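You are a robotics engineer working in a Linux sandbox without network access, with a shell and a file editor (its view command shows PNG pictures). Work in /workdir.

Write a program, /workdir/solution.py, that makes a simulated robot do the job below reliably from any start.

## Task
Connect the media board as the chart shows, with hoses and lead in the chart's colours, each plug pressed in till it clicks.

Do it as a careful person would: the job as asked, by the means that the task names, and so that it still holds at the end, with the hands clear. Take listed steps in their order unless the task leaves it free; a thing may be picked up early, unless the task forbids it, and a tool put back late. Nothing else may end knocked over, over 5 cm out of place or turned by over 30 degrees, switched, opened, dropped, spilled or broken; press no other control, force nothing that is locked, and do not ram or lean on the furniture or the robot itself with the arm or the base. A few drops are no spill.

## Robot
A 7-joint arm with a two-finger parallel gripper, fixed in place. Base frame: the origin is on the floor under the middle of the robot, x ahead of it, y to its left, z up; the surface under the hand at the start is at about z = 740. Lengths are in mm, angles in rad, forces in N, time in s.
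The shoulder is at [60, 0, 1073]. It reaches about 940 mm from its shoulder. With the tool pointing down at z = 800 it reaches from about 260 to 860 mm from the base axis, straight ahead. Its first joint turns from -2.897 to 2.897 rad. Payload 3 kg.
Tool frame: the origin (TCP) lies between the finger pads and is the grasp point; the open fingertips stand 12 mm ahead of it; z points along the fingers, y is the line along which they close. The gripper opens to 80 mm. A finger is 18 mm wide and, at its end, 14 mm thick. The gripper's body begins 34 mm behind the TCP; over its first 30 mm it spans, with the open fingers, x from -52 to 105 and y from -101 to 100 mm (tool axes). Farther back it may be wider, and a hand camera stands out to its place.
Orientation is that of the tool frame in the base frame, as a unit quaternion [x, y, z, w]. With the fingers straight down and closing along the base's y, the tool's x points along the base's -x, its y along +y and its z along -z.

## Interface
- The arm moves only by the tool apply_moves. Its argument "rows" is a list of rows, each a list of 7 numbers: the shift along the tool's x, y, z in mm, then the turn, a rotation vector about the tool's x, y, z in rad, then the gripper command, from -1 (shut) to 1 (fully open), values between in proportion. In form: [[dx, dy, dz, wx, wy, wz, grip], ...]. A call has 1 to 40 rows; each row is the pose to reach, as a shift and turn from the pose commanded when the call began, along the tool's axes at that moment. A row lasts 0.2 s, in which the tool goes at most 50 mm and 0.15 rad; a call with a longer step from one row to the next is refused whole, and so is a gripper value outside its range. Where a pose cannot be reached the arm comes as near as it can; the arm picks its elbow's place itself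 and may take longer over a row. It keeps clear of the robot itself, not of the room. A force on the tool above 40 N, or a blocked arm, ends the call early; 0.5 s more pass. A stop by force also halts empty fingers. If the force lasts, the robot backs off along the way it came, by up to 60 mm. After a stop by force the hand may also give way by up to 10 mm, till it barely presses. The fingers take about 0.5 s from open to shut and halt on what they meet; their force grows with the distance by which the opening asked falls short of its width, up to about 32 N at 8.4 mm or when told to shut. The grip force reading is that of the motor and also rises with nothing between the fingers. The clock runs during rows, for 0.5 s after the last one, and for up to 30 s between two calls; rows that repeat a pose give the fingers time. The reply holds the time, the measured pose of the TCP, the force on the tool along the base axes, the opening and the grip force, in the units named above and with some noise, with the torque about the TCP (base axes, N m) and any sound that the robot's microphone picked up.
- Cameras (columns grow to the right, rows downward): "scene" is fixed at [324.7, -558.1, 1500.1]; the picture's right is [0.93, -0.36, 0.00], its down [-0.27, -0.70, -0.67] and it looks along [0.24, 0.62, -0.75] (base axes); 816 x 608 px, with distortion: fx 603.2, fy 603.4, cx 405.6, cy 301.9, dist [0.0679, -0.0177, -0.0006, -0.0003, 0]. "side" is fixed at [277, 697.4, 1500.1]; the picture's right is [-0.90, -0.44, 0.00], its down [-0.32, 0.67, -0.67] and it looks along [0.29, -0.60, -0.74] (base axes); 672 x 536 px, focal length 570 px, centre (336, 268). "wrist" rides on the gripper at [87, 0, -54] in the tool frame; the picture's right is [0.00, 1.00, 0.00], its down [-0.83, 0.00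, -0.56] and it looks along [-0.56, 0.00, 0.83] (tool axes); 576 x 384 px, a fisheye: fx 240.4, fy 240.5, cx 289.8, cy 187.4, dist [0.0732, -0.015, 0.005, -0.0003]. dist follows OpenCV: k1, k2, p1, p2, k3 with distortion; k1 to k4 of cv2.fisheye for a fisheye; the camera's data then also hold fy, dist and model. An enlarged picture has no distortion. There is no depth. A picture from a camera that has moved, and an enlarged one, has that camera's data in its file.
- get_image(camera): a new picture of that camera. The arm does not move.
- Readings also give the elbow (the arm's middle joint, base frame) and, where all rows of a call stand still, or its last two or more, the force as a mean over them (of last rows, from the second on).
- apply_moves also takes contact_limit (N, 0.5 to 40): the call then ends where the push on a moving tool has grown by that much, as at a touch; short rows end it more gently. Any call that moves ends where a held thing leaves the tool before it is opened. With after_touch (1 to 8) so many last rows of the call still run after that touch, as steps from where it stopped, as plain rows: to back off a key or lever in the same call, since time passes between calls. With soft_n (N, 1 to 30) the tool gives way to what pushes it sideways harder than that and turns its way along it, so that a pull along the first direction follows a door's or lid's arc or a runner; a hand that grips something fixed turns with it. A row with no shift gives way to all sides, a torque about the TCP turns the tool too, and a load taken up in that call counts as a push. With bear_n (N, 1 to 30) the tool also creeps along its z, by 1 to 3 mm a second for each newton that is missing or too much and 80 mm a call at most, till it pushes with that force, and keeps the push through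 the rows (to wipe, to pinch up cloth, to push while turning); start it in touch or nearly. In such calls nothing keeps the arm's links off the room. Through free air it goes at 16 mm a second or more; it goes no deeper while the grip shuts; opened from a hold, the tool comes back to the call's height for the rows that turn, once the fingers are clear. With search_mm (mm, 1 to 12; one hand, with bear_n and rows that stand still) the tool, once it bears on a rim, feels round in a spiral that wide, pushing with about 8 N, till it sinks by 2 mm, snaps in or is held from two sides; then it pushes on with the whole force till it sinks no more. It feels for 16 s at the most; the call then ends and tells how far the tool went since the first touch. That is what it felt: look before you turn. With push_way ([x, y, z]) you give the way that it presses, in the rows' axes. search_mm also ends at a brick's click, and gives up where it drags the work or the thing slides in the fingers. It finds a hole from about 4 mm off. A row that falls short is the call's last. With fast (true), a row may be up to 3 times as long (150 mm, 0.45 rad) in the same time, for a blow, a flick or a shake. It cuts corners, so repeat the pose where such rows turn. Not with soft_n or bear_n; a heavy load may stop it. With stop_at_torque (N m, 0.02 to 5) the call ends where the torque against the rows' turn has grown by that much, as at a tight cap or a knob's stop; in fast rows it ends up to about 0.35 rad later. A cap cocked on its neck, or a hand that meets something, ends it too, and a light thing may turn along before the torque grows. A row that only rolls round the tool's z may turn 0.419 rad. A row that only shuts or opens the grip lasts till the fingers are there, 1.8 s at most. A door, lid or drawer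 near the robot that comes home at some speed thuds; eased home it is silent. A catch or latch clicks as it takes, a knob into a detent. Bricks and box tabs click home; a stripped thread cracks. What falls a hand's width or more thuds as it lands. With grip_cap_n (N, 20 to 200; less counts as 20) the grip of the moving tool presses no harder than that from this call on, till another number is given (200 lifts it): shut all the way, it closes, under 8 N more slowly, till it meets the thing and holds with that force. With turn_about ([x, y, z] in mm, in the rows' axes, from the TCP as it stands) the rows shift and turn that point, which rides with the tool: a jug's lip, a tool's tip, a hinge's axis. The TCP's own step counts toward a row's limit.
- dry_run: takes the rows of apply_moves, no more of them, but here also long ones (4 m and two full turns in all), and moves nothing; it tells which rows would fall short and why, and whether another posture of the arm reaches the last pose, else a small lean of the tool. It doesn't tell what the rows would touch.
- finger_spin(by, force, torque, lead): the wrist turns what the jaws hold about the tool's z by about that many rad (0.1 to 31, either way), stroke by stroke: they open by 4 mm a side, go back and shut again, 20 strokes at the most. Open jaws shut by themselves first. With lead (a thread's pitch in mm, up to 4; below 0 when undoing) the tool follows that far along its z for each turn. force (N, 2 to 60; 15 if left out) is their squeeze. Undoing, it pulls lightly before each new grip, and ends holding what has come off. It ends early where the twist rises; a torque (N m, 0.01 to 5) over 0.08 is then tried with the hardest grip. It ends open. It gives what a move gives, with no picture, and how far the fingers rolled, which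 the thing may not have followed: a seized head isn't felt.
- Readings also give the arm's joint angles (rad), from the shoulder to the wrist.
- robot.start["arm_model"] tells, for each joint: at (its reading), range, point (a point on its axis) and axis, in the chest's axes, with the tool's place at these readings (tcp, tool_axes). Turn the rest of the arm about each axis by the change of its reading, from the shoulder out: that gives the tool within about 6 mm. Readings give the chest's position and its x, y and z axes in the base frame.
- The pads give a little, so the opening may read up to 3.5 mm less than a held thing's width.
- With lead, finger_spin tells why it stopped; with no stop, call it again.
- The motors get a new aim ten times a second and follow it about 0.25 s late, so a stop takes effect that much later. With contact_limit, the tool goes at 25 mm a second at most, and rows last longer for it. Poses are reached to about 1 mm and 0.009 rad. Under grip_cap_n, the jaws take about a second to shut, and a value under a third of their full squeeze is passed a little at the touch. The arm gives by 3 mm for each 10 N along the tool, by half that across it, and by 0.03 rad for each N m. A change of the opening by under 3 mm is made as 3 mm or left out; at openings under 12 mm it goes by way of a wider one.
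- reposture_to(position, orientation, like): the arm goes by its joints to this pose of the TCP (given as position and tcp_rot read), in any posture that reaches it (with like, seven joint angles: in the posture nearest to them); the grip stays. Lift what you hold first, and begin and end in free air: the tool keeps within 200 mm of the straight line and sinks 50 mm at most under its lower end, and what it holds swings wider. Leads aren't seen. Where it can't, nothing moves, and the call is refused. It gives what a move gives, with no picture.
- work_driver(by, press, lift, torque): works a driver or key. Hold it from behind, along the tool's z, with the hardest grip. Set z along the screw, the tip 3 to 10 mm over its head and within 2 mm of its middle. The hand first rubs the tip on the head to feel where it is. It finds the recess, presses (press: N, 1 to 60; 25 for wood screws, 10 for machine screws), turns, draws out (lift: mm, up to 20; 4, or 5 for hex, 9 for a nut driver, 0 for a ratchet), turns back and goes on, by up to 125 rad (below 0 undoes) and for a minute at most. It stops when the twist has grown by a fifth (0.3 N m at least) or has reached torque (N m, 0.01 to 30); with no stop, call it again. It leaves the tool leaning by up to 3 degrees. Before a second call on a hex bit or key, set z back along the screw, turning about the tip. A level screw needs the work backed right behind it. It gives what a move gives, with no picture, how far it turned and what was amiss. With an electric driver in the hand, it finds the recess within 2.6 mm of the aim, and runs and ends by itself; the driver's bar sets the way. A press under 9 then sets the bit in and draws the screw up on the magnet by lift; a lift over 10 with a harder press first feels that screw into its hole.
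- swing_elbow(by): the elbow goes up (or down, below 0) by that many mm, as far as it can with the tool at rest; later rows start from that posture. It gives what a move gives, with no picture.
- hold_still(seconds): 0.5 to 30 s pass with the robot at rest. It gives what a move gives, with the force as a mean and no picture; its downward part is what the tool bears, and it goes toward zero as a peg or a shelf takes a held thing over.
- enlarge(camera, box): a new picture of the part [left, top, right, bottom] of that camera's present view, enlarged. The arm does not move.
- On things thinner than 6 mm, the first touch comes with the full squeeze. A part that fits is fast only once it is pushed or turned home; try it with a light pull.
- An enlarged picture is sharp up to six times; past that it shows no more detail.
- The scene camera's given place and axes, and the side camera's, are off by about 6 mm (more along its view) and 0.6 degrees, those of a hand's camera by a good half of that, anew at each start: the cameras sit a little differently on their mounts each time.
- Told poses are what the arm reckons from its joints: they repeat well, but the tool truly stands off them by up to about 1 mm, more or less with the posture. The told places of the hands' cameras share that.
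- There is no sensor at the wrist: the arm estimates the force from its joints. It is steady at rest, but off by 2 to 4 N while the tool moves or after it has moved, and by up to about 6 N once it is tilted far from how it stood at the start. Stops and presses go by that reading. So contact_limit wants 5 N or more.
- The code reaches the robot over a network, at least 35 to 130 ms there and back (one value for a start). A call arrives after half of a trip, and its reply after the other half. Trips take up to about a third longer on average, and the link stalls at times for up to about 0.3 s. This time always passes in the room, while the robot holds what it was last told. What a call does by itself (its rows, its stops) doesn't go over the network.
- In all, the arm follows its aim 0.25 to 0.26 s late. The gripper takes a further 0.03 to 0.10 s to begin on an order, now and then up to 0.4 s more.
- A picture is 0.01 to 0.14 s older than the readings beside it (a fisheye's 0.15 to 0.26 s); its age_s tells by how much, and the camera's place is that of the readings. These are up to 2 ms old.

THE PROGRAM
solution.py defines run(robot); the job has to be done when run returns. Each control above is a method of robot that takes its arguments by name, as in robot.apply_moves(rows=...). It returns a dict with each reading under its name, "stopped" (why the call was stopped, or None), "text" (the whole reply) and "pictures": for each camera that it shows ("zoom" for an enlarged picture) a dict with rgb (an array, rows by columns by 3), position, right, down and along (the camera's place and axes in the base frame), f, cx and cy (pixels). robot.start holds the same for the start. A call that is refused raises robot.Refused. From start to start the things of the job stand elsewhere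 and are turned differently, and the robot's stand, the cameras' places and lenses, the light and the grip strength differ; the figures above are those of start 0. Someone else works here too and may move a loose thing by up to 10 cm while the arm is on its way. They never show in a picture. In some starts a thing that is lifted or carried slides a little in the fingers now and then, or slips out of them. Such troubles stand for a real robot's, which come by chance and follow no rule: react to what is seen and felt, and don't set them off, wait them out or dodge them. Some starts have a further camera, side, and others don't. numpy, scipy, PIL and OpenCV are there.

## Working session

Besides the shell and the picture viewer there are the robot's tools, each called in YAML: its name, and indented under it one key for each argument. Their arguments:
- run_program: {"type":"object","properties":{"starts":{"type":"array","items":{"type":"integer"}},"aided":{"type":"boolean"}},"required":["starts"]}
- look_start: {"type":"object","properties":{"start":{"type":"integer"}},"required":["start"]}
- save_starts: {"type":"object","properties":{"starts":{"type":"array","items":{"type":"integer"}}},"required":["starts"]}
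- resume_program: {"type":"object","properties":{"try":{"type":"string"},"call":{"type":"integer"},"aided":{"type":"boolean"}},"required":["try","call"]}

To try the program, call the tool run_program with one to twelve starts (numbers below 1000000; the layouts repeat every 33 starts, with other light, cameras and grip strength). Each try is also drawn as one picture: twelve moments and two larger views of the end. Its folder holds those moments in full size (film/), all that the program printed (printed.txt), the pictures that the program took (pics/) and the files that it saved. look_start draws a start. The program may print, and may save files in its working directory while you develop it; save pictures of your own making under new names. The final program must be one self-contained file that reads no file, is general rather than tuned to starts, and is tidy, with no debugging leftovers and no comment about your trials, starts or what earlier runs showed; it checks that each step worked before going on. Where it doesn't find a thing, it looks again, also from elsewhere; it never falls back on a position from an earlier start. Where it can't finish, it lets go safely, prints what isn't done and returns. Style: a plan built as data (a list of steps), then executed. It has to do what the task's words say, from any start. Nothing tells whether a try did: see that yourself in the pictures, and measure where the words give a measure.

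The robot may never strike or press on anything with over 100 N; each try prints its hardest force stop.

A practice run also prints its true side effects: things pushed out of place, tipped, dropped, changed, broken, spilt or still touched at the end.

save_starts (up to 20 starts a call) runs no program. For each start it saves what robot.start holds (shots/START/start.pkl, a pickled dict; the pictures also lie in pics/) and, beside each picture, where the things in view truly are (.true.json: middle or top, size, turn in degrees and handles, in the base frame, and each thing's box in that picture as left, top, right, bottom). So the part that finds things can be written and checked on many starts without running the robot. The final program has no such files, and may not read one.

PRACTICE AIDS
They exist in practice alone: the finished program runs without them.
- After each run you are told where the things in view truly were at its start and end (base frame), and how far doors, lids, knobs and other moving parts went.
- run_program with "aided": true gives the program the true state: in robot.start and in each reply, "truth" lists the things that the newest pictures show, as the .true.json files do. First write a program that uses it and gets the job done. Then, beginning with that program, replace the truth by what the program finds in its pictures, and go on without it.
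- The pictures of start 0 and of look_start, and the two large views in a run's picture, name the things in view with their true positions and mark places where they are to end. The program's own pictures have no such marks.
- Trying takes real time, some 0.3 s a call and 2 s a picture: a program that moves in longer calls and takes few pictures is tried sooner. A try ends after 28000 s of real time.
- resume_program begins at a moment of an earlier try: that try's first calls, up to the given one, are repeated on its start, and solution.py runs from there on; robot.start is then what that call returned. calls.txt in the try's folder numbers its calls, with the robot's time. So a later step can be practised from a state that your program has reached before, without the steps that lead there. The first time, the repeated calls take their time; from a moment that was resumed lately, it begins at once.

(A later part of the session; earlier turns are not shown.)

```bash
cd /workdir && ls && wc -l src/*.py dev.py && cat b.sh && cat src/00_head.py src/10_geometry.py src/20_camera.py src/30_arm.py
```

```text
__pycache__
b.sh
ba.pkl
ba.py
base.py
cam.py
dev.py
e1.py
e2.py
e3.py
e4.py
ehead.py
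emu.py
etail.py
exp1.py
exp2.py
kin.py
lib.py
m.py
mont.py
pics
runs
shots
solution.py
src
src_v1
start0
t1.py
t10.py
t11.py
t12.py
t2.py
t3.py
t4.py
t5.py
t6.py
t7.py
t8.py
t9.py
tmp
   34 src/00_head.py
   73 src/10_geometry.py
   64 src/20_camera.py
   69 src/30_arm.py
   93 src/40_board.py
  185 src/50_plugs.py
  164 src/60_room.py
  143 src/65_ways.py
  298 src/70_job.py
  101 dev.py
 1224 total
#!/bin/sh
cd /workdir; cat src/*.py dev.py > solution.py; for l in "$@"; do echo "$l" >> solution.py; done; python3 -m py_compile solution.py
"""Connects the media board as its chart shows: six hoses and a lead, each plug pressed till it clicks.

Lengths are in mm and forces in N; angles are in degrees, except joint angles and rows (rad).
"""
import itertools
from dataclasses import dataclass

import cv2
import numpy as np
from scipy.optimize import least_squares
from scipy.spatial.transform import Rotation, Slerp

# The board in its own frame: the origin is on the bench under its middle, x points to the chart
# and y to the supply block.
SOCKETS = {
    'supply cold': (53, 178), 'supply warm': (12, 178), 'supply alarm': (-23, 178), 'supply gas': (-58, 178),
    'filter in': (53, 48), 'filter out': (53, -48),
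    'switch sig': (0, 75), 'switch out': (0, 22), 'switch in': (0, -72),
    'valve in': (-53, 48), 'valve out': (-53, -48),
    'torch cold': (53, -178), 'torch gas': (0, -178), 'torch warm': (-53, -178),
}
COLOURS = ('blue', 'red', 'yellow', 'black')
PLATE_TOP, BLOCK_TOP, SOCKET_TOP = 12.0, 38.0, 52.0
PLATE = (-80, 80, -260, 260)
BLOCKS = {
    'supply': (-73, 73, 159, 250), 'torch': (-73, 73, -250, -159),
    'filter': (34, 72, -66, 66), 'switch': (-19, 19, -90, 90), 'valve': (-72, -34, -66, 66),
}
BENCH = (-300, 90, -560, 414)
BENCH_HEIGHT = 740.0


class Trouble(Exception):
    """A step did not go as it should."""


# ---------------------------------------------------------------- geometry

UP = np.array([0.0, 0.0, 1.0])


def norm(v):
    return np.linalg.norm(v, axis=-1)


def unit(v):
    v = np.asarray(v, float)
    return v / (norm(v)[..., None] + 1e-12)


def turn(axis, degrees):
    return Rotation.from_rotvec(unit(axis) * np.radians(degrees)).as_matrix()


def rotvec(matrix):
    return Rotation.from_matrix(matrix).as_rotvec()


def toward(degrees):
    """The level unit vector with this azimuth."""
    return np.array([np.cos(np.radians(degrees)), np.sin(np.radians(degrees)), 0.0])


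def azimuth(v):
    return float(np.degrees(np.arctan2(v[1], v[0])))


def grid(*axes):
    return np.stack(np.meshgrid(*axes, indexing='ij'), -1).astype(float)


@dataclass
class Pose:
    """A frame: its origin, and its axes as columns."""
    at: np.ndarray
    axes: np.ndarray

    def __matmul__(self, other):
        return Pose(self.outer(other.at), self.axes @ other.axes)

    def inverse(self):
        return Pose(-self.at @ self.axes, self.axes.T)

    def outer(self, points):
        return np.asarray(points, float) @ self.axes.T + self.at

    def inner(self, points):
        return (np.asarray(points, float) - self.at) @ self.axes

    def shifted(self, by):
        return Pose(self.at + by, self.axes)


def paced(way, shift, twist):
    """Poses along a way of poses, after its first, at most shift mm and twist rad apart."""
    places = np.array([pose.at for pose in way])
    turns = Rotation.from_matrix([pose.axes for pose in way])
    spans = np.maximum(norm(np.diff(places, axis=0)) / shift, (turns[:-1].inv() * turns[1:]).magnitude() / twist)
    times = np.concatenate([[0], np.cumsum(spans + 1e-6)])
    ticks = np.linspace(0, times[-1], int(np.ceil(times[-1])) + 1)[1:]
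    places = np.column_stack([np.interp(ticks, times, column) for column in places.T])
    return [Pose(at, axes) for at, axes in zip(places, Slerp(times, turns)(ticks).as_matrix())]


def upright(at, heading):
    """The tool pointing straight down, its camera looking along the heading."""
    return Pose(np.asarray(at, float), turn(UP, heading) @ np.diag([-1.0, 1.0, -1.0]))


# ---------------------------------------------------------------- pictures

def ramp(value, zero, one):
    return np.clip((value - zero) / (one - zero), 0.0, 1.0)


def likeness(rgb, colour):
    """How much each pixel (0..1 floats) looks like a named colour, from 0 to 1."""
    hsv = cv2.cvtColor(rgb.reshape(1, -1, 3).astype(np.float32), cv2.COLOR_RGB2HSV).reshape(rgb.shape)
    hue, saturation, value = np.moveaxis(hsv, -1, 0)
    if colour == 'black':
        return ramp(value, 0.52, 0.36) * ramp(saturation * value, 0.13, 0.07)
    if colour == 'steel':
        return ramp(value, 0.12, 0.3) * ramp(saturation, 0.55, 0.25)
    middle, width, least = {'blue': (222, 28, 0.25), 'red': (0, 16, 0.3), 'yellow': (48, 20, 0.25),
                            'brass': (42, 24, 0.2), 'orange': (18, 18, 0.25)}[colour]
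    off = np.abs((hue - middle + 180) % 360 - 180)
    return ramp(off, width, 0.55 * width) * ramp(saturation, least, least + 0.2) * ramp(value, 0.04, 0.12)


class View:
    """A picture with its camera; mount corrects the camera's told place."""

    def __init__(self, picture, mount=None):
        self.lens = picture
        self.rgb = picture['rgb'].astype(np.float32) / 255
        axes = np.column_stack([picture['right'], picture['down'], picture['along']])
        self.told = Pose(np.array(picture['position'], float), axes)
        self.pose = self.told if mount is None else self.told @ mount

    def balanced(self):
        """The picture, scaled so that its bright and colourless parts are a light neutral grey."""
        pixels = self.rgb[::6, ::6].reshape(-1, 3)
        plain = pixels[pixels.min(1) >= 0.7 * pixels.max(1)]
        if len(plain) < 100:
            return self.rgb
        bright = plain[plain.sum(1) >= 0.7 * np.percentile(plain.sum(1), 93)]
        return self.rgb * (0.75 / np.maximum(np.median(bright, axis=0), 0.3))

    def project(self, points):
        x, y, z = np.moveaxis(self.pose.inner(points), -1, 0)
        lens = self.lens
        if lens.get('model') == 'fisheye':
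            off_axis = np.hypot(x, y) + 1e-9
            angle = np.arctan2(off_axis, z)
            scale = angle * np.polyval([*lens['dist'][::-1], 1], angle ** 2) / off_axis
        else:
            scale = 1 / np.maximum(z, 1.0)
            if lens.get('dist') is not None:
                k1, k2, _, _, k3 = lens['dist']
                scale = scale * np.polyval([k3, k2, k1, 1], np.minimum((x * x + y * y) * scale ** 2, 1.5))
        return np.stack([x * scale * lens['f'] + lens['cx'], y * scale * lens.get('fy', lens['f']) + lens['cy']], -1)

    def shows(self, points, margin=0):
        pixels = self.project(points)
        return np.all((pixels > margin) & (pixels < np.array(self.rgb.shape[1::-1]) - 1 - margin), axis=-1)

    def sample(self, points, image=None):
        """The picture's values (or those of an image made from it) at a 2D array of points."""
        image = self.rgb if image is None else image
        return cv2.remap(image, self.project(points).astype(np.float32), None, cv2.INTER_LINEAR,
                         borderMode=cv2.BORDER_REPLICATE)


# ---------------------------------------------------------------- the arm

class Arm:
    """Moves the tool through poses of the base frame and takes pictures with the wrist camera."""

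    def __init__(self, robot):
        self.robot = robot
        self.read(robot.start)
        self.aim = self.pose
        self.grip = 1.0
        self.wrist = View(robot.start['pictures']['wrist'])
        self.eye = self.pose.inverse() @ self.wrist.told
        self.mount = Pose(np.zeros(3), np.eye(3))

    def read(self, reply):
        self.pose = Pose(np.array(reply['position'], float), Rotation.from_quat(reply['tcp_rot']).as_matrix())
        self.force = np.array(reply['contact_force'], float)
        self.gap = reply['finger_gap']
        self.joints = np.array(reply['joint angles'], float)
        return reply

    def rows(self, poses):
        steps = [self.aim.inverse() @ pose for pose in poses]
        return [[*step.at.tolist(), *rotvec(step.axes).tolist(), self.grip] for step in steps]

    def move(self, *goals, gap=None, step=45.0, rest=0, pressing=False, **options):
        """Goes through the goals; raises Trouble if it is stopped or falls short, unless it is pressing."""
        if gap is not None:
            self.grip = gap / 40 - 1
        poses = paced([self.aim, *goals], step, 0.135)
        poses += poses[-1:] * rest
        while True:
            count = 1
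            while count < min(len(poses), 40) and norm(rotvec(self.aim.axes.T @ poses[count].axes)) < 2.8:
                count += 1
            reply = self.read(self.robot.apply_moves(rows=self.rows(poses[:count]), **options))
            fault = reply['stopped'] or ('out of reach' if 'out of reach' in reply['text'] else None)
            self.aim = poses[count - 1] if pressing and not fault else self.pose
            poses = poses[count:]
            if fault and not pressing:
                raise Trouble(f'a move ended early ({fault})')
            if fault or not poses:
                return reply

    def reaches(self, *goals):
        """Whether the arm could go through the goals from where it is."""
        return 'every row is in reach' in self.robot.dry_run(rows=self.rows(goals))['text']

    def unwind(self, pose, elbow=0.0):
        """Goes by the joints to a pose in free air, with the wrist untwisted and the elbow swung by that many rad."""
        like = [np.radians(azimuth(pose.at)) - elbow, 0.3, elbow, 1.9, 0.0, 0.9, 0.0]
        self.read(self.robot.reposture_to(position=pose.at.tolist(), like=like,
                                          orientation=Rotation.from_matrix(pose.axes).as_quat().tolist()))
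        self.aim = self.pose

    def overview(self):
        return View(self.robot.get_image(camera='wrist')['pictures']['wrist'], self.mount)

    def look(self, target, radius):
        """An enlarged wrist picture of a ball around the target."""
        self.wrist.pose = self.pose @ self.eye @ self.mount
        middle = self.wrist.project(target)
        size = np.array(self.wrist.rgb.shape[1::-1])
        half = np.clip(self.wrist.lens['f'] * np.arctan2(radius, norm(target - self.wrist.pose.at)), 40, 150)
        middle = np.clip(middle, half, size - half)
        box = [int(round(edge)) for edge in (*(middle - half), *(middle + half))]
        return View(self.robot.enlarge(camera='wrist', box=box)['pictures']['zoom'], self.mount)
```

```bash
cd /workdir && cat src/60_room.py src/65_ways.py
```

```text
# ---------------------------------------------------------------- room for the hand

OPEN_GAP, RELEASE_GAP = 26.0, 22.0


def hand_boxes(gap):
    """The hand as boxes in the tool frame, the six of the fingers first: their bounds and their axes."""
    g = gap / 2
    fingers = [(-9, 9, g, g + 14, -6, 12), (-10, 10, g, g + 20, -18, -6), (-11, 11, g, g + 27, -34, -18)]
    fingers += [(x0, x1, -y1, -y0, z0, z1) for x0, x1, y0, y1, z0, z1 in fingers]
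    body = [(-19, 19, -101, 101, -55, -34), (-25, 25, -101, 101, -80, -55), (-32, 32, -101, 101, -105, -80),
            (-52, -25, -21, 21, -82, -46), (-50, 50, -50, 50, -260, -108)]
    camera = [(26, 54, -13, 13, -117, -91), (-27, 26, -5, 5, -110, -88)]
    axes = [np.eye(3)] * len(fingers + body) + [turn([0, 1, 0], -34)] * len(camera)
    return np.array(fingers + body + camera, float).reshape(-1, 3, 2), np.array(axes)


def hand_distances(points, gap):
    """The distance of each tool-frame point from each box of the hand; it is negative inside."""
    bounds, axes = hand_boxes(gap)
    points = (points @ axes).swapaxes(0, 1)
    beyond = np.maximum(bounds[:, :, 0] - points, points - bounds[:, :, 1])
    return norm(np.maximum(beyond, 0)) + np.minimum(beyond.max(-1), 0)


def bow(one, other, count=40):
    """The likely course of a hose between two plugs."""
    t = np.linspace(0, 1, count)[:, None]
    for reach in range(20, 260, 10):
        knots = one.collar, one.collar - reach * one.axis, other.collar - reach * other.axis, other.collar
        curve = sum(weight * t ** n * (1 - t) ** (3 - n) * knots[n] for n, weight in enumerate((1, 3, 3, 1)))
        if norm(np.diff(curve, axis=0)).sum() > HOSE_LENGTH:
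            break
    return curve


def wrist_heading(heading, place):
    """The heading, counted within the range through which the wrist can turn at this place."""
    least = azimuth(place) - 135
    return (heading - least) % 360 + least


def heading_and_lean(pose):
    """Splits a tool pose into its heading and its lean (a rotation vector)."""
    _, _, z, w = Rotation.from_matrix(pose.axes @ upright(pose.at, 0).axes.T).as_quat()
    heading = wrist_heading(2 * np.degrees(np.arctan2(z, w)), pose.at)
    return heading, rotvec(pose.axes @ upright(pose.at, heading).axes.T)


def blend(one, other, part):
    """A pose between two others, turning the way that keeps the wrist off its stops."""
    heading, lean = (a + (b - a) * part for a, b in zip(heading_and_lean(one), heading_and_lean(other)))
    pose = upright(one.at + (other.at - one.at) * part, heading)
    return Pose(pose.at, Rotation.from_rotvec(lean).as_matrix() @ pose.axes)


def holding(held, at, axis, closing):
    """The tool pose that puts a held plug (tool frame) at a place and axis, the fingers closing along a direction."""
    def frame(origin, first, second):
        third = unit(np.cross(first, second))
        return Pose(origin, np.column_stack([first, np.cross(third, first), third]))
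    return frame(at, axis, closing) @ frame(held.at, held.axis, [0, 1, 0]).inverse()


def leaning(held, at, heading, tilt=0, side=0):
    """The tool pose that holds a plug tip down with this heading, its hose end then tilted toward a side."""
    tipped = turn(toward(side + 90), tilt)
    return holding(held, at, tipped @ -UP, tipped @ toward(heading + 90))


def above(pose, distance):
    """The pose raised as steeply as the plane between the fingers allows."""
    closing = pose.axes[:, 1]
    return pose.shifted(distance * unit(UP - closing[2] * closing))


def fingertip_hold(slant, back):
    """A plug in the fingertips, slanted against the fingers so that its hose passes the palm."""
    axis = turn([0, 1, 0], slant) @ UP
    return Plug(back * axis + 9 * np.cross(axis, [0, 1, 0]), axis)


class Board:
    """The measured board, with what has been plugged into it."""

    def __init__(self, frame):
        self.frame = frame
        self.seated = {}
        self.hoses = {}
        layers = [(PLATE, PLATE_TOP), *itertools.product(BLOCKS.values(), (BLOCK_TOP, BLOCK_TOP - 13))]
        faces = [grid(np.linspace(x0, x1, (x1 - x0) // 7), np.linspace(y0, y1, (y1 - y0) // 7), [top]).reshape(-1, 3)
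                 for (x0, x1, y0, y1), top in layers]
        rims = [socket_points() + 9.7 * toward(angle) for angle in range(0, 360, 45)]
        self.solid = frame.outer(np.vstack(faces + rims))

    def mouth(self, socket):
        return self.frame.outer([*SOCKETS[socket], SOCKET_TOP])

    def plug_in(self, socket):
        return Plug(self.mouth(socket) + BODY_HALF * UP, -UP)

    def toward(self, degrees):
        return self.frame.axes @ toward(degrees)

    def height_over(self, points):
        """How far points are over the bench, plate or block under them."""
        x, y, z = np.moveaxis(self.frame.inner(points), -1, 0)
        top = np.zeros_like(z)
        for (x0, x1, y0, y1), level in [(PLATE, PLATE_TOP), *((block, BLOCK_TOP) for block in BLOCKS.values())]:
            top = np.where((x > x0) & (x < x1) & (y > y0) & (y < y1), level, top)
        return z - top

    def unlikely(self, at, axis):
        """A penalty for loose plugs that would be sunk in something, afloat, or pointing upward."""
        low = np.minimum(self.height_over(at) - 7, self.height_over(at + TIP_END * axis) - 2)
        return 0.02 * np.maximum(0, -1.5 - low) + 0.04 * ramp(low, 2, 12) + 0.1 * ramp(axis[:, 2], 0.05, 0.6)

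    def settled(self, plug):
        """The plug as seen; one that is nearly flat on the bench is taken to be just that."""
        height = plug.at[2] - self.frame.at[2]
        if height > 10 or abs(plug.axis[2]) > 0.15:
            return plug
        return Plug(plug.at + (BODY_RADIUS - height) * UP, unit(plug.axis * [1, 1, 0]), plug.fit)

    def clutter(self, views, plug, colour):
        """Points on top of the other hoses and plugs that lie on the bench around a plug."""
        x, y, _ = self.frame.inner(plug.at)
        span = np.arange(-170, 171, 2)
        cells = grid(x + span, y + span, [5])[:, :, 0]
        plan = self.frame.outer(cells)
        along = (plan - plug.at) @ plug.axis
        aside = norm(plan - plug.at - np.clip(along, -170, TIP_END)[..., None] * plug.axis)
        samples = [view.sample(plan, view.balanced()) for view in views]
        taken = np.zeros(along.shape, bool)
        for name in COLOURS:
            seen = np.min([likeness(rgb, name) for rgb in samples], axis=0) > 0.5
            taken |= seen & ((aside > 22) if name == colour else (aside > 12) | (along < COLLAR_END - 6))
        taken &= (cells[..., 0] > BENCH[0] + 4) & (cells[..., 1] < BENCH[3] - 4) & (self.height_over(plan) > 0)
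        taken = cv2.morphologyEx(taken.astype(np.uint8), cv2.MORPH_OPEN, np.ones((2, 2)))
        thick = cv2.morphologyEx(taken, cv2.MORPH_OPEN, np.ones((6, 6)))
        return np.vstack([plan[taken > 0] + UP, plan[thick > 0] + 9 * UP])

    def clearance(self, pose, gap):
        """How far the fingers, and the rest of the hand, are from anything hard. The fingers may near the bench."""
        plugs = [self.mouth(socket) + height * UP + 7 * toward(angle)
                 for socket in self.seated for height in (12, 24, 34) for angle in (0, 90, 180, 270)]
        points = pose.inner(np.vstack([self.solid, *plugs]))
        points = points[(np.abs(points[:, 1]) < 125) & (points[:, 2] < 35) & (np.abs(points[:, 0] - 30) < 105)]
        apart = hand_distances(points, gap).min(0, initial=22.0)
        bounds, axes = hand_boxes(gap)
        corners = np.array([list(itertools.product(*box)) for box in bounds]) @ axes.transpose(0, 2, 1)
        x, y, z = np.moveaxis(self.frame.inner(pose.outer(corners)), -1, 0)
        chart = np.maximum(0.9 * (92 + 0.49 * z - x), z - 275)
        neighbours = np.maximum(np.minimum(y - BENCH[2], BENCH[3] + 90 - y), z - np.where(y < 0, 170, 90))
        z[:6] += 5
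        apart = np.minimum(apart, np.minimum(z, np.minimum(chart, neighbours)).min(1))
        return apart[:6].min(), apart[6:].min()

    def hose_clearance(self, pose, gap, but=None):
        """How far the hand is from the hoses that stand on the board."""
        curves = [curve for socket, curve in self.hoses.items() if socket != but]
        return hand_distances(pose.inner(np.vstack(curves)), gap).min() - 3 if curves else np.inf


# ---------------------------------------------------------------- planning the hand's ways

OVER = 24.0
FLAT_HOLDS = ((37, 7), (40, 8), (43, 8.5), (46, 8.5))
STEEP_HOLDS = ((65, 4), (90, 0))


@dataclass
class Step:
    """One plug to press in. Directions are azimuths in the board's frame.

    The hand looks along the heading as it presses. For a hose's first plug, tail tells where the other end is
    to come to rest; for its second plug, mate names the socket of the first.
    """
    colour: str
    socket: str
    heading: float
    tail: float = None
    mate: str = None


@dataclass
class Grasp:
    """A way to take a plug: the tool's pose, the plug in the tool frame, and how awkward it is."""
    plug: Plug
    pose: Pose
    held: Plug
    cost: float


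def shortfall(value, wanted):
    return max(0.0, wanted - value)


def route(board, begin, goal):
    """A way for the empty hand between two poses, as low as is clear."""
    count = int(max(3, norm(goal.at - begin.at) / 35, abs(heading_and_lean(goal)[0] - heading_and_lean(begin)[0]) / 18))
    direct = [blend(begin, goal, part) for part in np.linspace(0, 1, count + 1)]
    for height in (0, 120, 170, 220, 270):
        way = [pose.shifted(UP * shortfall(pose.at[2], board.frame.at[2] + height)) for pose in direct]
        if all(min(board.clearance(pose, OPEN_GAP)) > 15 and board.hose_clearance(pose, OPEN_GAP) > 22 for pose in way[1:-1]):
            break
    return way + [goal]


def grasps(board, step, plug, clutter, holds=FLAT_HOLDS):
    """The ways to take a plug that leave the hand clear of hard things, best first."""
    plug = board.settled(plug)
    heading = wrist_heading(azimuth(-plug.axis), plug.at)
    behind = (plug.at - clutter) @ plug.axis
    covered = behind[(behind > 20) & (norm(np.cross(plug.at - clutter, plug.axis)) < 8)].min(initial=170)
    found = []
    for (slant, back), roll in itertools.product(holds, range(-72, 73, 6)):
        held = fingertip_hold(slant, back)
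        pose = holding(held, plug.at, plug.axis, turn(plug.axis, roll) @ toward(heading + 90))
        fingers, hand = board.clearance(pose, OPEN_GAP)
        if fingers < 1.5 or hand < 3 or min(board.clearance(above(pose, 30), OPEN_GAP)) < 2:
            continue
        crowding = shortfall(hand_distances(pose.inner(clutter), OPEN_GAP).min(initial=9), 2)
        cost = (roll ** 2 / 400 + abs(slant - 39) + 3 * shortfall(fingers, 5) + 2 * shortfall(hand, 9) + 12 * crowding
                + shortfall(board.hose_clearance(pose, OPEN_GAP), 0))
        if step.mate:
            pivot = board.mouth(step.mate)
            swing = azimuth(board.mouth(step.socket) - pivot) % 360 - azimuth(plug.at - pivot) % 360
            cost += 0.15 * abs(step.heading - heading + roll - 2 * swing)
        else:
            cost += 0.03 * abs(heading - 70) + 0.15 * (170 - covered)
        found.append(Grasp(plug, pose, held, cost))
    return sorted(found, key=lambda grasp: grasp.cost)


def seats(board, step, held):
    """Tool poses with which the held plug is home in its socket, best first."""
    rated = []
    for off, lean in itertools.product(sorted(range(-36, 37, 3), key=abs), (0, 2, 4)):
        if len(rated) > 4 and abs(off) > min(cost for cost, _ in rated) + 10:
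            break
        closing = board.toward(step.heading + off + 90)
        axis = turn(closing, lean) @ -UP
        pose = holding(held, board.plug_in(step.socket).at - 18 * (UP + axis), axis, closing)
        fingers, hand = board.clearance(pose, RELEASE_GAP)
        if min(fingers, hand) > 1.5:
            rated.append((abs(off) + 3 * lean + 2 * shortfall(hand, 6)
                          + shortfall(board.hose_clearance(pose, RELEASE_GAP, step.mate), 3), pose))
    return [pose for _, pose in sorted(rated, key=lambda seat: seat[0])]


def first_way(board, step, grasp, seat):
    """Lifts a hose by one plug, bends it aside, and sets its tail down while the plug comes over the socket.

    A hose keeps the way that it was first bent. So the plug is rolled while it is still level, and only then
    set upright: the tail then hangs beside the hand and lands in front of the board.
    """
    held, mouth = grasp.held, board.mouth(step.socket)
    lying = wrist_heading(azimuth(-grasp.plug.axis), grasp.plug.at)
    tail = azimuth(board.toward(step.tail)) % 360
    roll = min(tail - heading_and_lean(seat)[0], 85)
    pivot = board.frame.outer([-130, 0.5 * SOCKETS[step.socket][1] + 110, 320])
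    side = azimuth(pivot) + 50
    way = [above(grasp.pose, 25)]
    way += [leaning(held, grasp.plug.at + ahead * toward(lying) + height * UP, lying, 90, lying)
            for ahead, height in ((30, 110), (90, 200), (160, 295))]
    way += [leaning(held, pivot - 130 * toward(heading), heading, 90, heading)
            for heading in np.linspace(lying, side, 2 + int(abs(side - lying) / 35))]
    station = pivot - 130 * toward(side)
    top = mouth + 50 * toward(tail)
    top = np.array([*unit(top[:2]) * max(norm(top[:2]), 700), board.frame.at[2] + 385])
    way += [leaning(held, station + onward * (top - station), side - part * roll, tilt, side)
            for part, tilt, onward in ((0.5, 85, 0), (0.9, 70, 0), (1.1, 50, 0.15), (1.1, 10, 0.6))]
    way += [leaning(held, top, heading - roll, 10, heading) for heading in np.linspace(side, tail, 4)[1:]]
    way += [leaning(held, mouth + out * toward(tail) + height * UP, tail - roll, tilt, tail)
            for out, height, tilt in ((65, 240, 10), (60, 120, 10), (30, 70, 5), (8, 42, 0))]
    return way + [seat.shifted(OVER * UP)]


def second_way(board, step, grasp, seat):
    """Swings the free plug round its seated mate and brings it over the socket."""
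    over = seat.shifted(45 * UP)
    lifted = above(grasp.pose, 40)
    pivot = board.frame.inner(board.mouth(step.mate))
    ends = board.frame.inner([lifted.at, over.at]) - pivot
    way = [above(grasp.pose, 25), lifted]
    for part in np.linspace(0, 1, 7):
        angle = np.interp(part, [0, 1], [azimuth(end) % 360 for end in ends])
        place = pivot + np.interp(part, [0, 1], norm(ends[:, :2])) * toward(angle)
        way.append(Pose(board.frame.outer([*place[:2], 135 if part else 110]), blend(lifted, over, part).axes))
    return way + [over, seat.shifted(OVER * UP)]


def clearing_way(board, grasp, clutter):
    """Draws a plug out to the open bench and lays it down there; None if there is no room."""
    x, y, _ = board.frame.inner(grasp.plug.at)
    onward = 1 if grasp.plug.axis[1] > 0 else -1
    places = board.frame.outer(grid(np.arange(-250, -140, 10), np.clip(y + onward * np.arange(20, 130, 10), -470, 370),
                                    [BODY_RADIUS + 1.5]).reshape(-1, 3))
    room = norm(places[:, None] - clutter).min(1, initial=45)
    place = places[np.argmax(room - 0.1 * norm(places - grasp.plug.at))]
    axis = unit((grasp.plug.axis + (place - grasp.plug.at) / 200) * [1, 1, 0])
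    laid = holding(grasp.held, place, axis, np.cross(axis, UP))
    lifted = above(grasp.pose, 45)
    return [above(grasp.pose, 25), lifted, laid.shifted((lifted.at - laid.at) * UP), above(laid, 25), laid]
```

```bash
cd /workdir && cat src/70_job.py dev.py
```

```text
# ---------------------------------------------------------------- the job

PLAN = [
    Step('blue', 'filter in', 53, tail=153), Step('blue', 'supply cold', -15, mate='filter in'),
    Step('red', 'switch out', 67, tail=148), Step('red', 'supply warm', -5, mate='switch out'),
    Step('black', 'supply alarm', 48, tail=145), Step('black', 'switch sig', 5, mate='supply alarm'),
    Step('yellow', 'valve in', 45, tail=130), Step('yellow', 'supply gas', 0, mate='valve in'),
    Step('blue', 'torch cold', 63, tail=157), Step('blue', 'filter out', 30, mate='torch cold'),
    Step('red', 'switch in', 43, tail=138), Step('yellow', 'torch gas', 58, tail=148),
    Step('red', 'torch warm', 40, mate='switch in'), Step('yellow', 'valve out', 15, mate='torch gas'),
]
LOOKING_HEIGHT = 245.0
TRIES = 5


class Job:
    def __init__(self, robot):
        self.robot = robot
        self.arm = Arm(robot)
        self.board = None
        self.way_back = []
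        self.tried = []

    def find_board(self):
        arm = self.arm
        fit, frame = max((spot_board(View(picture)) for picture in self.robot.start['pictures'].values()),
                         key=lambda found: found[0])
        stations = [(600, 100), (550, 350), (550, -200)]
        if frame:
            stations.insert(0, frame.at[:2] - 110 * unit(frame.at[:2]))
        for x, y in stations:
            arm.move(upright([x, y, BENCH_HEIGHT + 350], 0), rest=2)
            fit, frame = spot_board(arm.overview())
            if fit > 0.5 and self.measure_board(frame):
                return
        raise Trouble('the board was not found')

    def measure_board(self, frame):
        sightings = []
        for place, heading, lean, target in (((-70, -190, 200), 70, 0, -115), ((-70, -115, 170), 0, 22, -115),
                                             ((-50, -20, 200), -50, 0, -115), ((-50, 20, 200), 60, 0, 115),
                                             ((-130, 115, 190), 0, -12, 115), ((-90, 190, 200), -50, 0, 115)):
            pose = upright(place, heading)
            pose = frame @ Pose(pose.at, turn([0, 1, 0], lean) @ pose.axes)
            if not self.arm.reaches(pose):
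                pose = frame @ upright(place, heading)
            self.arm.move(pose, rest=2)
            view = self.arm.look(frame.outer([0, target, SOCKET_TOP]), 115)
            sightings += [(view, socket, view.project(ring)) for socket, ring in name_rings(ring_centres(view, frame), frame)]
        if len(sightings) < 24:
            return False
        mount, frame, misfit = adjust_board(sightings, frame)
        if misfit > 1.0:
            return False
        self.arm.mount, self.board = mount, Board(frame)
        return True

    def travel(self, goal, **options):
        self.arm.move(*route(self.board, self.arm.aim, goal), **options)

    def views_of(self, target, radius):
        """Two wrist pictures of a place, from left and right of the line from the robot to it."""
        arm, heading = self.arm, azimuth(target)
        places = [target + turn(UP, heading) @ [-85, aside, 0] for aside in (100, -100)]
        views = []
        for place in sorted(places, key=lambda place: norm(place - arm.pose.at)):
            place = np.clip(norm(place[:2]), 400, 770) * unit(place[:2])
            station = upright([*place, self.board.frame.at[2] + LOOKING_HEIGHT], heading)
            self.travel(station, gap=80, rest=2)
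            if abs(arm.joints[2]) > 0.6 or abs(arm.joints[4]) > 1.0:
                self.note('unwind', arm.joints)
                arm.unwind(station)
                self.note('unwound', arm.joints)
            views.append(arm.look(target, radius))
        return views

    def sightings(self, step):
        """Looks at one place after another for the step's plug; yields the views and the plugs that may be it."""
        board = self.board
        y = SOCKETS[step.mate or step.socket][1]
        if step.mate:
            expected = board.frame.inner(board.hoses[step.mate][-1])
            zones = [(*expected[:2], 80, 65), *((x, y + aside, 125, 80) for x in (-170, 50) for aside in (130, -130))]
        else:
            zones = sorted(((-170, middle, 175, 23) for middle in (280, -30, -340)), key=lambda zone: -zone[1] * y)
            zones += [(40, middle, 150, 65) for middle in (300, 0, -300)]
        for x, y, half, top in zones:
            views = self.views_of(board.frame.outer([x, y, top / 3]), min(half + 35, 170))
            plugs = Sight(views, step.colour).plugs(board.frame, (max(x - half, BENCH[0]), y - half, 5), (x + half, y + half, top),
                                                    board.unlikely)
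            self.note('plugs', views, plugs, step)
            yield views, [plug for plug in plugs if plug.fit > 0.57 and self.belongs(step, plug)]

    def belongs(self, step, plug):
        """Whether a plug of the right colour can be the one that the step needs."""
        board = self.board
        if any(norm(plug.at - board.plug_in(socket).at) < 20 for socket in board.seated):
            return False
        if not step.mate:
            return True
        out = plug.at - board.mouth(step.mate)
        last = sum(other.colour == step.colour and other.socket not in board.seated for other in PLAN) == 1
        return norm(out) < 300 if last else norm(out) < 255 and unit(out) @ plug.axis > 0.1 and plug.axis[2] < -0.25

    def feasible(self, options, way_of):
        """The first of the (grasp, views, clutter) options that the arm can carry out, with its way onward."""
        arm, board = self.arm, self.board
        refused = []
        for grasp, views, clutter in options:
            if len(refused) > 11 or any(grasp.plug is other.plug and norm(rotvec(other.pose.axes.T @ grasp.pose.axes)) < 0.25
                                        for other in refused):
                continue
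            way = way_of(grasp, clutter)
            if not way or min(min(board.clearance(pose, 15)) for pose in way[1:-1]) < 4:
                continue
            if arm.reaches(*route(board, arm.aim, above(grasp.pose, 70))[::2], grasp.pose, *way):
                return grasp, views, way
            self.note('unreachable')
            refused.append(grasp)
        return None

    def choose(self, step):
        """Finds the step's plug, and picks a grasp and a way to the socket. A plug that lies too tight is drawn out."""
        board = self.board

        def to_socket(grasp, _):
            for seat in seats(board, step, grasp.held)[:1]:
                return (second_way if step.mate else first_way)(board, step, grasp, seat) + [seat]

        def ranked(seen, holds):
            options = [(grasp, views, clutter) for plug, views, clutter in seen for grasp in grasps(board, step, plug, clutter, holds)]
            for grasp, _, _ in options:
                grasp.cost += 25 * sum(norm(grasp.pose.outer([0, 0, -60]) - pose.outer([0, 0, -60])) < 15 for pose in self.tried)
            return sorted(options, key=lambda option: option[0].cost)

        seen, awkward = [], []
        for views, plugs in self.sightings(step):
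            here = [(plug, views, board.clutter(views, plug, step.colour)) for plug in plugs]
            options = ranked(here, FLAT_HOLDS)
            self.note('costs', [round(option[0].cost) for option in options[:6]])
            easy = [option for option in options if step.mate or option[0].cost < 25]
            choice = self.feasible(easy, to_socket)
            if choice:
                return choice
            seen, awkward = seen + here, awkward + options[len(easy):]
            if seen and step.mate:
                break
        if not seen:
            raise Trouble('its plug was not found')
        choice = self.feasible(sorted((option for option in awkward if option[0].cost < 75), key=lambda option: option[0].cost), to_socket)
        if choice:
            return choice
        choice = self.feasible(ranked(seen, STEEP_HOLDS), lambda grasp, clutter: clearing_way(board, grasp, clutter))
        if not choice:
            raise Trouble('its plug lies where it cannot be taken')
        grasp, views, way = choice
        self.take(step, grasp, views)
        self.carry(way[:-1])
        self.way_back = way[-2:]
        raise Trouble('its plug had to be drawn clear first')

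    def lower(self, pose):
        """Brings the hand down the last bit; it stops at a touch."""
        self.arm.move(above(pose, 3), step=6, contact_limit=10)
        self.arm.move(pose, step=1.5, contact_limit=10, pressing=True)

    def take(self, step, grasp, views):
        """Checks from close by that the plug is still there, and grips it."""
        arm, board = self.arm, self.board
        self.travel(above(grasp.pose, 70), gap=OPEN_GAP, rest=2)
        close = arm.look(grasp.plug.at, 55)
        plug = Sight([*views, close], step.colour).refine(grasp.plug, board.unlikely)
        near = Sight([close], step.colour).score(plug.at[None], plug.axis[None], 1.2)[0]
        self.note('plugs', [*views, close], [plug], step)
        self.note('near', round(near, 2), round(grasp.cost), round(heading_and_lean(grasp.pose)[0]), np.degrees(np.arcsin(grasp.held.axis[0])))
        if near < 0.45:
            raise Trouble('its plug is no longer where it was seen')
        self.tried.append(grasp.pose)
        plug = board.settled(plug)
        pose = holding(grasp.held, plug.at, plug.axis, grasp.pose.axes[:, 1])
        arm.move(above(pose, 22))
        self.lower(pose)
        self.note('down', pose)
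        arm.move(arm.aim, gap=0)
        if not self.holds():
            raise Trouble('the fingers did not get the plug')
        self.way_back = [above(pose, 1)]

    def holds(self):
        return self.arm.grip == -1 and 11.5 < self.arm.gap < 16.5

    def carry(self, way):
        """Moves the held plug along a way, and keeps the way back."""
        try:
            self.arm.move(*way, step=30, rest=2)
        finally:
            got = np.argmin([norm(pose.at - self.arm.pose.at) + 100 * norm(rotvec(pose.axes.T @ self.arm.pose.axes)) for pose in way])
            self.way_back = way[got::-1] + self.way_back
        if not self.holds():
            raise Trouble('the plug slipped out of the fingers')

    def plug_in_hand(self, step, held):
        """Measures where the plug sits in the fingers."""
        arm = self.arm
        view = arm.look(arm.pose.outer(held.at + 3 * held.axis), 33)
        view.pose = arm.eye @ arm.mount
        seen = Sight([view], step.colour).held(held)
        self.note('held', view, seen, held, step)
        return seen

    def press(self, seat):
        """Presses the held plug toward its seat; tells whether it clicked."""
        arm = self.arm
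        rim = seat.shifted((TIP_END - BODY_HALF) * UP)
        arm.move(rim.shifted(7 * UP), step=15)
        arm.move(rim.shifted(3 * UP))
        for depth in (7, 18, 22, 25, 28):
            reply = arm.move(rim.shifted(-depth * UP), step=3, rest=1, pressing=True)
            self.note('press', rim, depth, reply)
            clicked = 'snap' in reply['text']
            on_rim = arm.pose.at[2] > rim.at[2] - 2 and arm.force[2] > 9
            if clicked or on_rim or reply['stopped'] or arm.force[2] > 31:
                break
        arm.move(arm.pose, step=4, pressing=True)
        return clicked

    def insert(self, step, held):
        arm, board = self.arm, self.board
        for _ in range(3):
            held = self.plug_in_hand(step, held)
            seat = next((seat for seat in seats(board, step, held)[:5] if arm.reaches(seat.shifted(OVER * UP), seat)), None)
            if seat is None:
                raise Trouble('the plug has turned too far in the fingers')
            self.note('seat', round(azimuth(seat.axes[:, 1]) - 90), np.degrees(seat.axes @ held.axis)[:2], np.array(board.clearance(seat, 22)), round(board.hose_clearance(seat, 22, step.mate), 0))
            if self.press(seat):
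                return
            arm.move(seat.shifted(OVER * UP), step=5, rest=2)
            if not self.holds():
                break
        raise Trouble('the plug did not click')

    def connect(self, step):
        arm, board = self.arm, self.board
        grasp, views, way = self.choose(step)
        self.take(step, grasp, views)
        self.carry(way[:-1])
        self.insert(step, grasp.held)
        self.way_back = []
        board.seated[step.socket] = step.colour
        if step.mate:
            board.hoses[step.mate] = bow(board.plug_in(step.mate), board.plug_in(step.socket))
        else:
            tail = board.toward(step.tail - 6)
            resting = Plug(board.mouth(step.socket) + 200 * tail - 32 * UP, unit(tail - UP))
            board.hoses[step.socket] = bow(board.plug_in(step.socket), resting)
        arm.move(arm.aim, gap=RELEASE_GAP, pressing=True)
        back = arm.aim.shifted(-70 * arm.aim.axes[:, 2])
        arm.move(back, back.shifted(20 * UP - 50 * back.axes[:, 2]))
        self.note('done', step)

    def let_go(self):
        """Puts a held plug back where it came from, opens the fingers and lifts them clear."""
        arm = self.arm
        way, self.way_back = self.way_back, []
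        if self.holds() and len(way) > 1:
            try:
                arm.move(*way[:-1], step=30)
                self.lower(way[-1])
            except Trouble as trouble:
                print(f'While putting a plug down: {trouble}.')
        arm.move(arm.pose, gap=max(arm.gap, OPEN_GAP), pressing=True)
        arm.move(above(arm.pose, shortfall(self.board.height_over(arm.pose.at), 90)), pressing=True)

    def carry_out(self, step):
        """Does a step, trying it anew after trouble."""
        self.tried = []
        for _ in range(TRIES):
            if step.socket in self.board.seated or (step.mate and step.mate not in self.board.seated):
                return
            try:
                self.connect(step)
            except (Trouble, self.robot.Refused) as trouble:
                print(f'{step.socket}: {trouble}.')
                self.note('TROUBLE', step.socket, trouble, self.arm.gap)
                self.let_go()

    def note(self, *what):
        pass


def run(robot):
    job = Job(robot)
    job.find_board()
    job.note('board')
    for step in PLAN:
        job.carry_out(step)


# ---- development hooks
import pickle as _pk, time as _tm
np.set_printoptions(suppress=True,precision=1,linewidth=200)
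_N=[0]; _T0=_tm.time()
def _save(v,**kw):
    _pk.dump(dict(lens=v.lens,at=v.pose.at,axes=v.pose.axes,**kw),open('v%03d.pkl'%_N[0],'wb')); v.n=_N[0]; _N[0]+=1; return v
_look=Arm.look; _over=Arm.overview; _read=Arm.read
Arm.look=lambda s,t,r:_save(_look(s,t,r),target=t,radius=r,tcp=s.pose.at,R=s.pose.axes,time=s.time)
Arm.overview=lambda s:_save(_over(s),tcp=s.pose.at,R=s.pose.axes,time=s.time)
def _rd(s,r): s.time=r['time']; s.reply=r; return _read(s,r)
Arm.read=_rd
def u8(a): return np.ascontiguousarray((np.clip(a,0,1)*255).astype(np.uint8))
def crop(v,p,r=42,size=220,lead=False,txt=''):
    ray=unit(p.at-v.pose.at); a=unit(np.cross(v.pose.axes[:,1],ray)); b=np.cross(ray,a); g=np.linspace(-r,r,size)
    im=u8(v.sample(p.at+g[None,:,None]*a+g[:,None,None]*b))
    s=unit(np.cross(p.axis,ray)); m=np.cross(p.axis,s); t,c,h=LEAD_RADII if lead else HOSE_RADII
    def px(X):
        d=X-v.pose.at; d=d/(d@ray)[:,None]*norm(p.at-v.pose.at); return ((np.c_[d@a,d@b]+r)/(2*r)*(size-1)*16).astype(np.int32)
    for t0,t1,R in [(-36,COLLAR_END,h),(COLLAR_END,-BODY_HALF,c),(-BODY_HALF,BODY_HALF,BODY_RADIUS),(BODY_HALF,TIP_END,t)]:
        for sg in (-1,1): cv2.polylines(im,[px(np.array([p.at+k*p.axis+sg*R*s for k in (t0,t1)]))],False,(0,255,0),1,cv2.LINE_AA,4)
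    an=np.linspace(0,6.283,20)[:,None]
    for k,R in [(-BODY_HALF,BODY_RADIUS),(BODY_HALF,BODY_RADIUS),(TIP_END,t-1.6)]: cv2.polylines(im,[px(p.at+k*p.axis+R*(np.cos(an)*s+np.sin(an)*m))],False,(0,255,0),1,cv2.LINE_AA,4)
    cv2.putText(im,txt or '%.2f v%d'%(p.fit,getattr(v,'n',-1)),(2,12),0,.45,(255,0,255),1); return im

_CR=[]
def _extra(r): return [l for l in r['text'].split(chr(10)) if not l.startswith(('time','posit','tcp_rot','contact_f','wrist_t','finger_g','grip_f','joint','elbow','chest','mean f'))]
def _reaches(s,*g):
    s.dry=s.robot.dry_run(rows=s.rows(g))['text']; s.dryn=len(g); return 'every row is in reach' in s.dry
Arm.reaches=_reaches
def _sheet():
    n=(len(_CR)+8)//9*9; ims=_CR+[_CR[0]*0]*(n-len(_CR)); cv2.imwrite('crops.png',np.vstack([np.hstack(ims[i:i+9]) for i in range(0,n,9)])[...,::-1])
def _log(*a): print(*a,file=open('log.txt','a'))
SIDE=True; _TR=[0]; MAXTR=4
def _note(job,kind,*a):
    arm=job.arm; B=job.board; t='%5.1f'%arm.time
    if kind=='board':
        _pk.dump((B.frame.at,B.frame.axes,(arm.mount.at,arm.mount.axes)),open('board.pkl','wb')); _log(t,'board',B.frame.at,arm.mount.at)
    elif kind=='plugs':
        V,P,st=a; _log(t,' plugs',st.colour,[v.n for v in V],' | '.join('%.2f %s %d %d'%(p.fit,B.frame.inner(p.at),azimuth(p.axis),np.degrees(np.arcsin(p.axis[2]))) for p in P[:4]))
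        if P: _CR.append(crop(V[-1],P[0],size=200,lead=st.colour=='black')); _sheet()
    elif kind=='held':
        v,s,h,st=a; n=np.cross(h.axis,[0,1,0]); d=s.tip-h.tip
        _log(t,' held v%d fit %.2f tip along %.1f n %.1f y %.1f pitch %.1f gap %.1f'%(v.n,s.fit,d@h.axis,d@n,d[1],np.degrees(s.axis@n),arm.gap),arm.joints); _CR.append(crop(v,s,r=30,size=200,lead=st.colour=='black')); _sheet()
    elif kind=='down': _log(t,' down err',arm.pose.at-a[0].at,arm.force,_extra(arm.reply),arm.joints)
    elif kind=='press': _log(t,' press',a[1],arm.pose.at-a[0].at,arm.force,arm.gap,_extra(a[2]))
    elif kind=='unreachable': _log(t,' unreachable',arm.dryn,arm.dry[:300])
    elif kind=='done':
        _log(t,'DONE',a[0].socket,'wall %d'%(_tm.time()-_T0),'call',_CALLS[0]); _pk.dump(_plain({k:v for k,v in vars(B).items() if k not in ('solid',)}),open('state%02d.pkl'%len(B.seated),'wb'))
        if SIDE and 'side' in job.robot.start['pictures']:
            v=View(job.robot.start['pictures']['side']); c=v.project(B.frame.outer([-60,SOCKETS[a[0].socket][1]*.8,70])); h=260*v.lens['f']/norm(B.frame.at-v.pose.at); H,W=v.rgb.shape[:2]
            p=job.robot.enlarge(camera='side',box=[int(max(0,c[0]-h)),int(max(0,c[1]-h*.75)),int(min(W,c[0]+h)),int(min(H,c[1]+h*.75))])['pictures']['zoom']; cv2.imwrite('s%02d.png'%len(B.seated),p['rgb'][...,::-1])
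    else:
        _log(t,kind,*a)
        if kind=='TROUBLE':
            _TR[0]+=1; cv2.imwrite('t%02d.png'%_TR[0],job.robot.get_image(camera='side' if 'side' in job.robot.start['pictures'] else 'scene')['pictures'].popitem()[1]['rgb'][...,::-1])
            if _TR[0]>=MAXTR: raise RuntimeError('enough')
Job.note=_note


def _plain(o):
    if isinstance(o,Pose): return ('Pose',o.at,o.axes)
    if isinstance(o,Plug): return ('Plug',o.at,o.axis,o.fit)
    if isinstance(o,dict): return {k:_plain(v) for k,v in o.items()}
    if isinstance(o,list): return [_plain(v) for v in o]
    return o
def _rich(o):
    if isinstance(o,tuple) and o and isinstance(o[0],str) and o[0] in ('Pose','Plug'): return {'Pose':Pose,'Plug':Plug}[o[0]](*o[1:])
    if isinstance(o,dict): return {k:_rich(v) for k,v in o.items()}
    if isinstance(o,list): return [_rich(v) for v in o]
    return o
_CALLS=[0]
class _Proxy:
    def __init__(s,r): s.r=r; s.start=dict(r.start); s.Refused=r.Refused
    def __getattr__(s,n):
        def f(**k):
            o=getattr(s.r,n)(**k); _CALLS[0]+=1
            if o.get('stopped') or 'thud' in o['text'] or 'out of reach' in o['text']: _log('   !!',o.get('time'),n,o.get('stopped'),_extra(o))
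            return o
        return f
def _restore(robot,run,k):
    st=_pk.load(open('/workdir/runs/%s/start.pkl'%run,'rb')); robot.start['pictures']=st['pictures']; robot.start['arm_model']=st['arm_model']; _pk.dump(st,open('start.pkl','wb'))
    job=Job(robot); a=job.arm
    a.eye=Pose(np.array(st['position'],float),Rotation.from_quat(st['tcp_rot']).as_matrix()).inverse()@a.wrist.told
    at,R,(ma,mR)=_pk.load(open('/workdir/runs/%s/board.pkl'%run,'rb'))
    job.board=Board(Pose(at,R)); a.mount=Pose(ma,mR); a.grip=a.gap/40-1; job.note('board')
    if k: vars(job.board).update(_rich(_pk.load(open('/workdir/runs/%s/state%02d.pkl'%(run,k),'rb'))))
    return job
_run=run; RESUME=None; UPTO=14
def run(robot):
    import traceback
    robot=_Proxy(robot); del PLAN[UPTO:]
    try:
        if RESUME:
            job=_restore(robot,*RESUME[:2]); _CALLS[0]=RESUME[2]
            for step in PLAN:
                job.carry_out(step)
        else:
            _pk.dump(robot.start,open('start.pkl','wb')); _run(robot)
    except Exception: _log(traceback.format_exc()[-700:])
```

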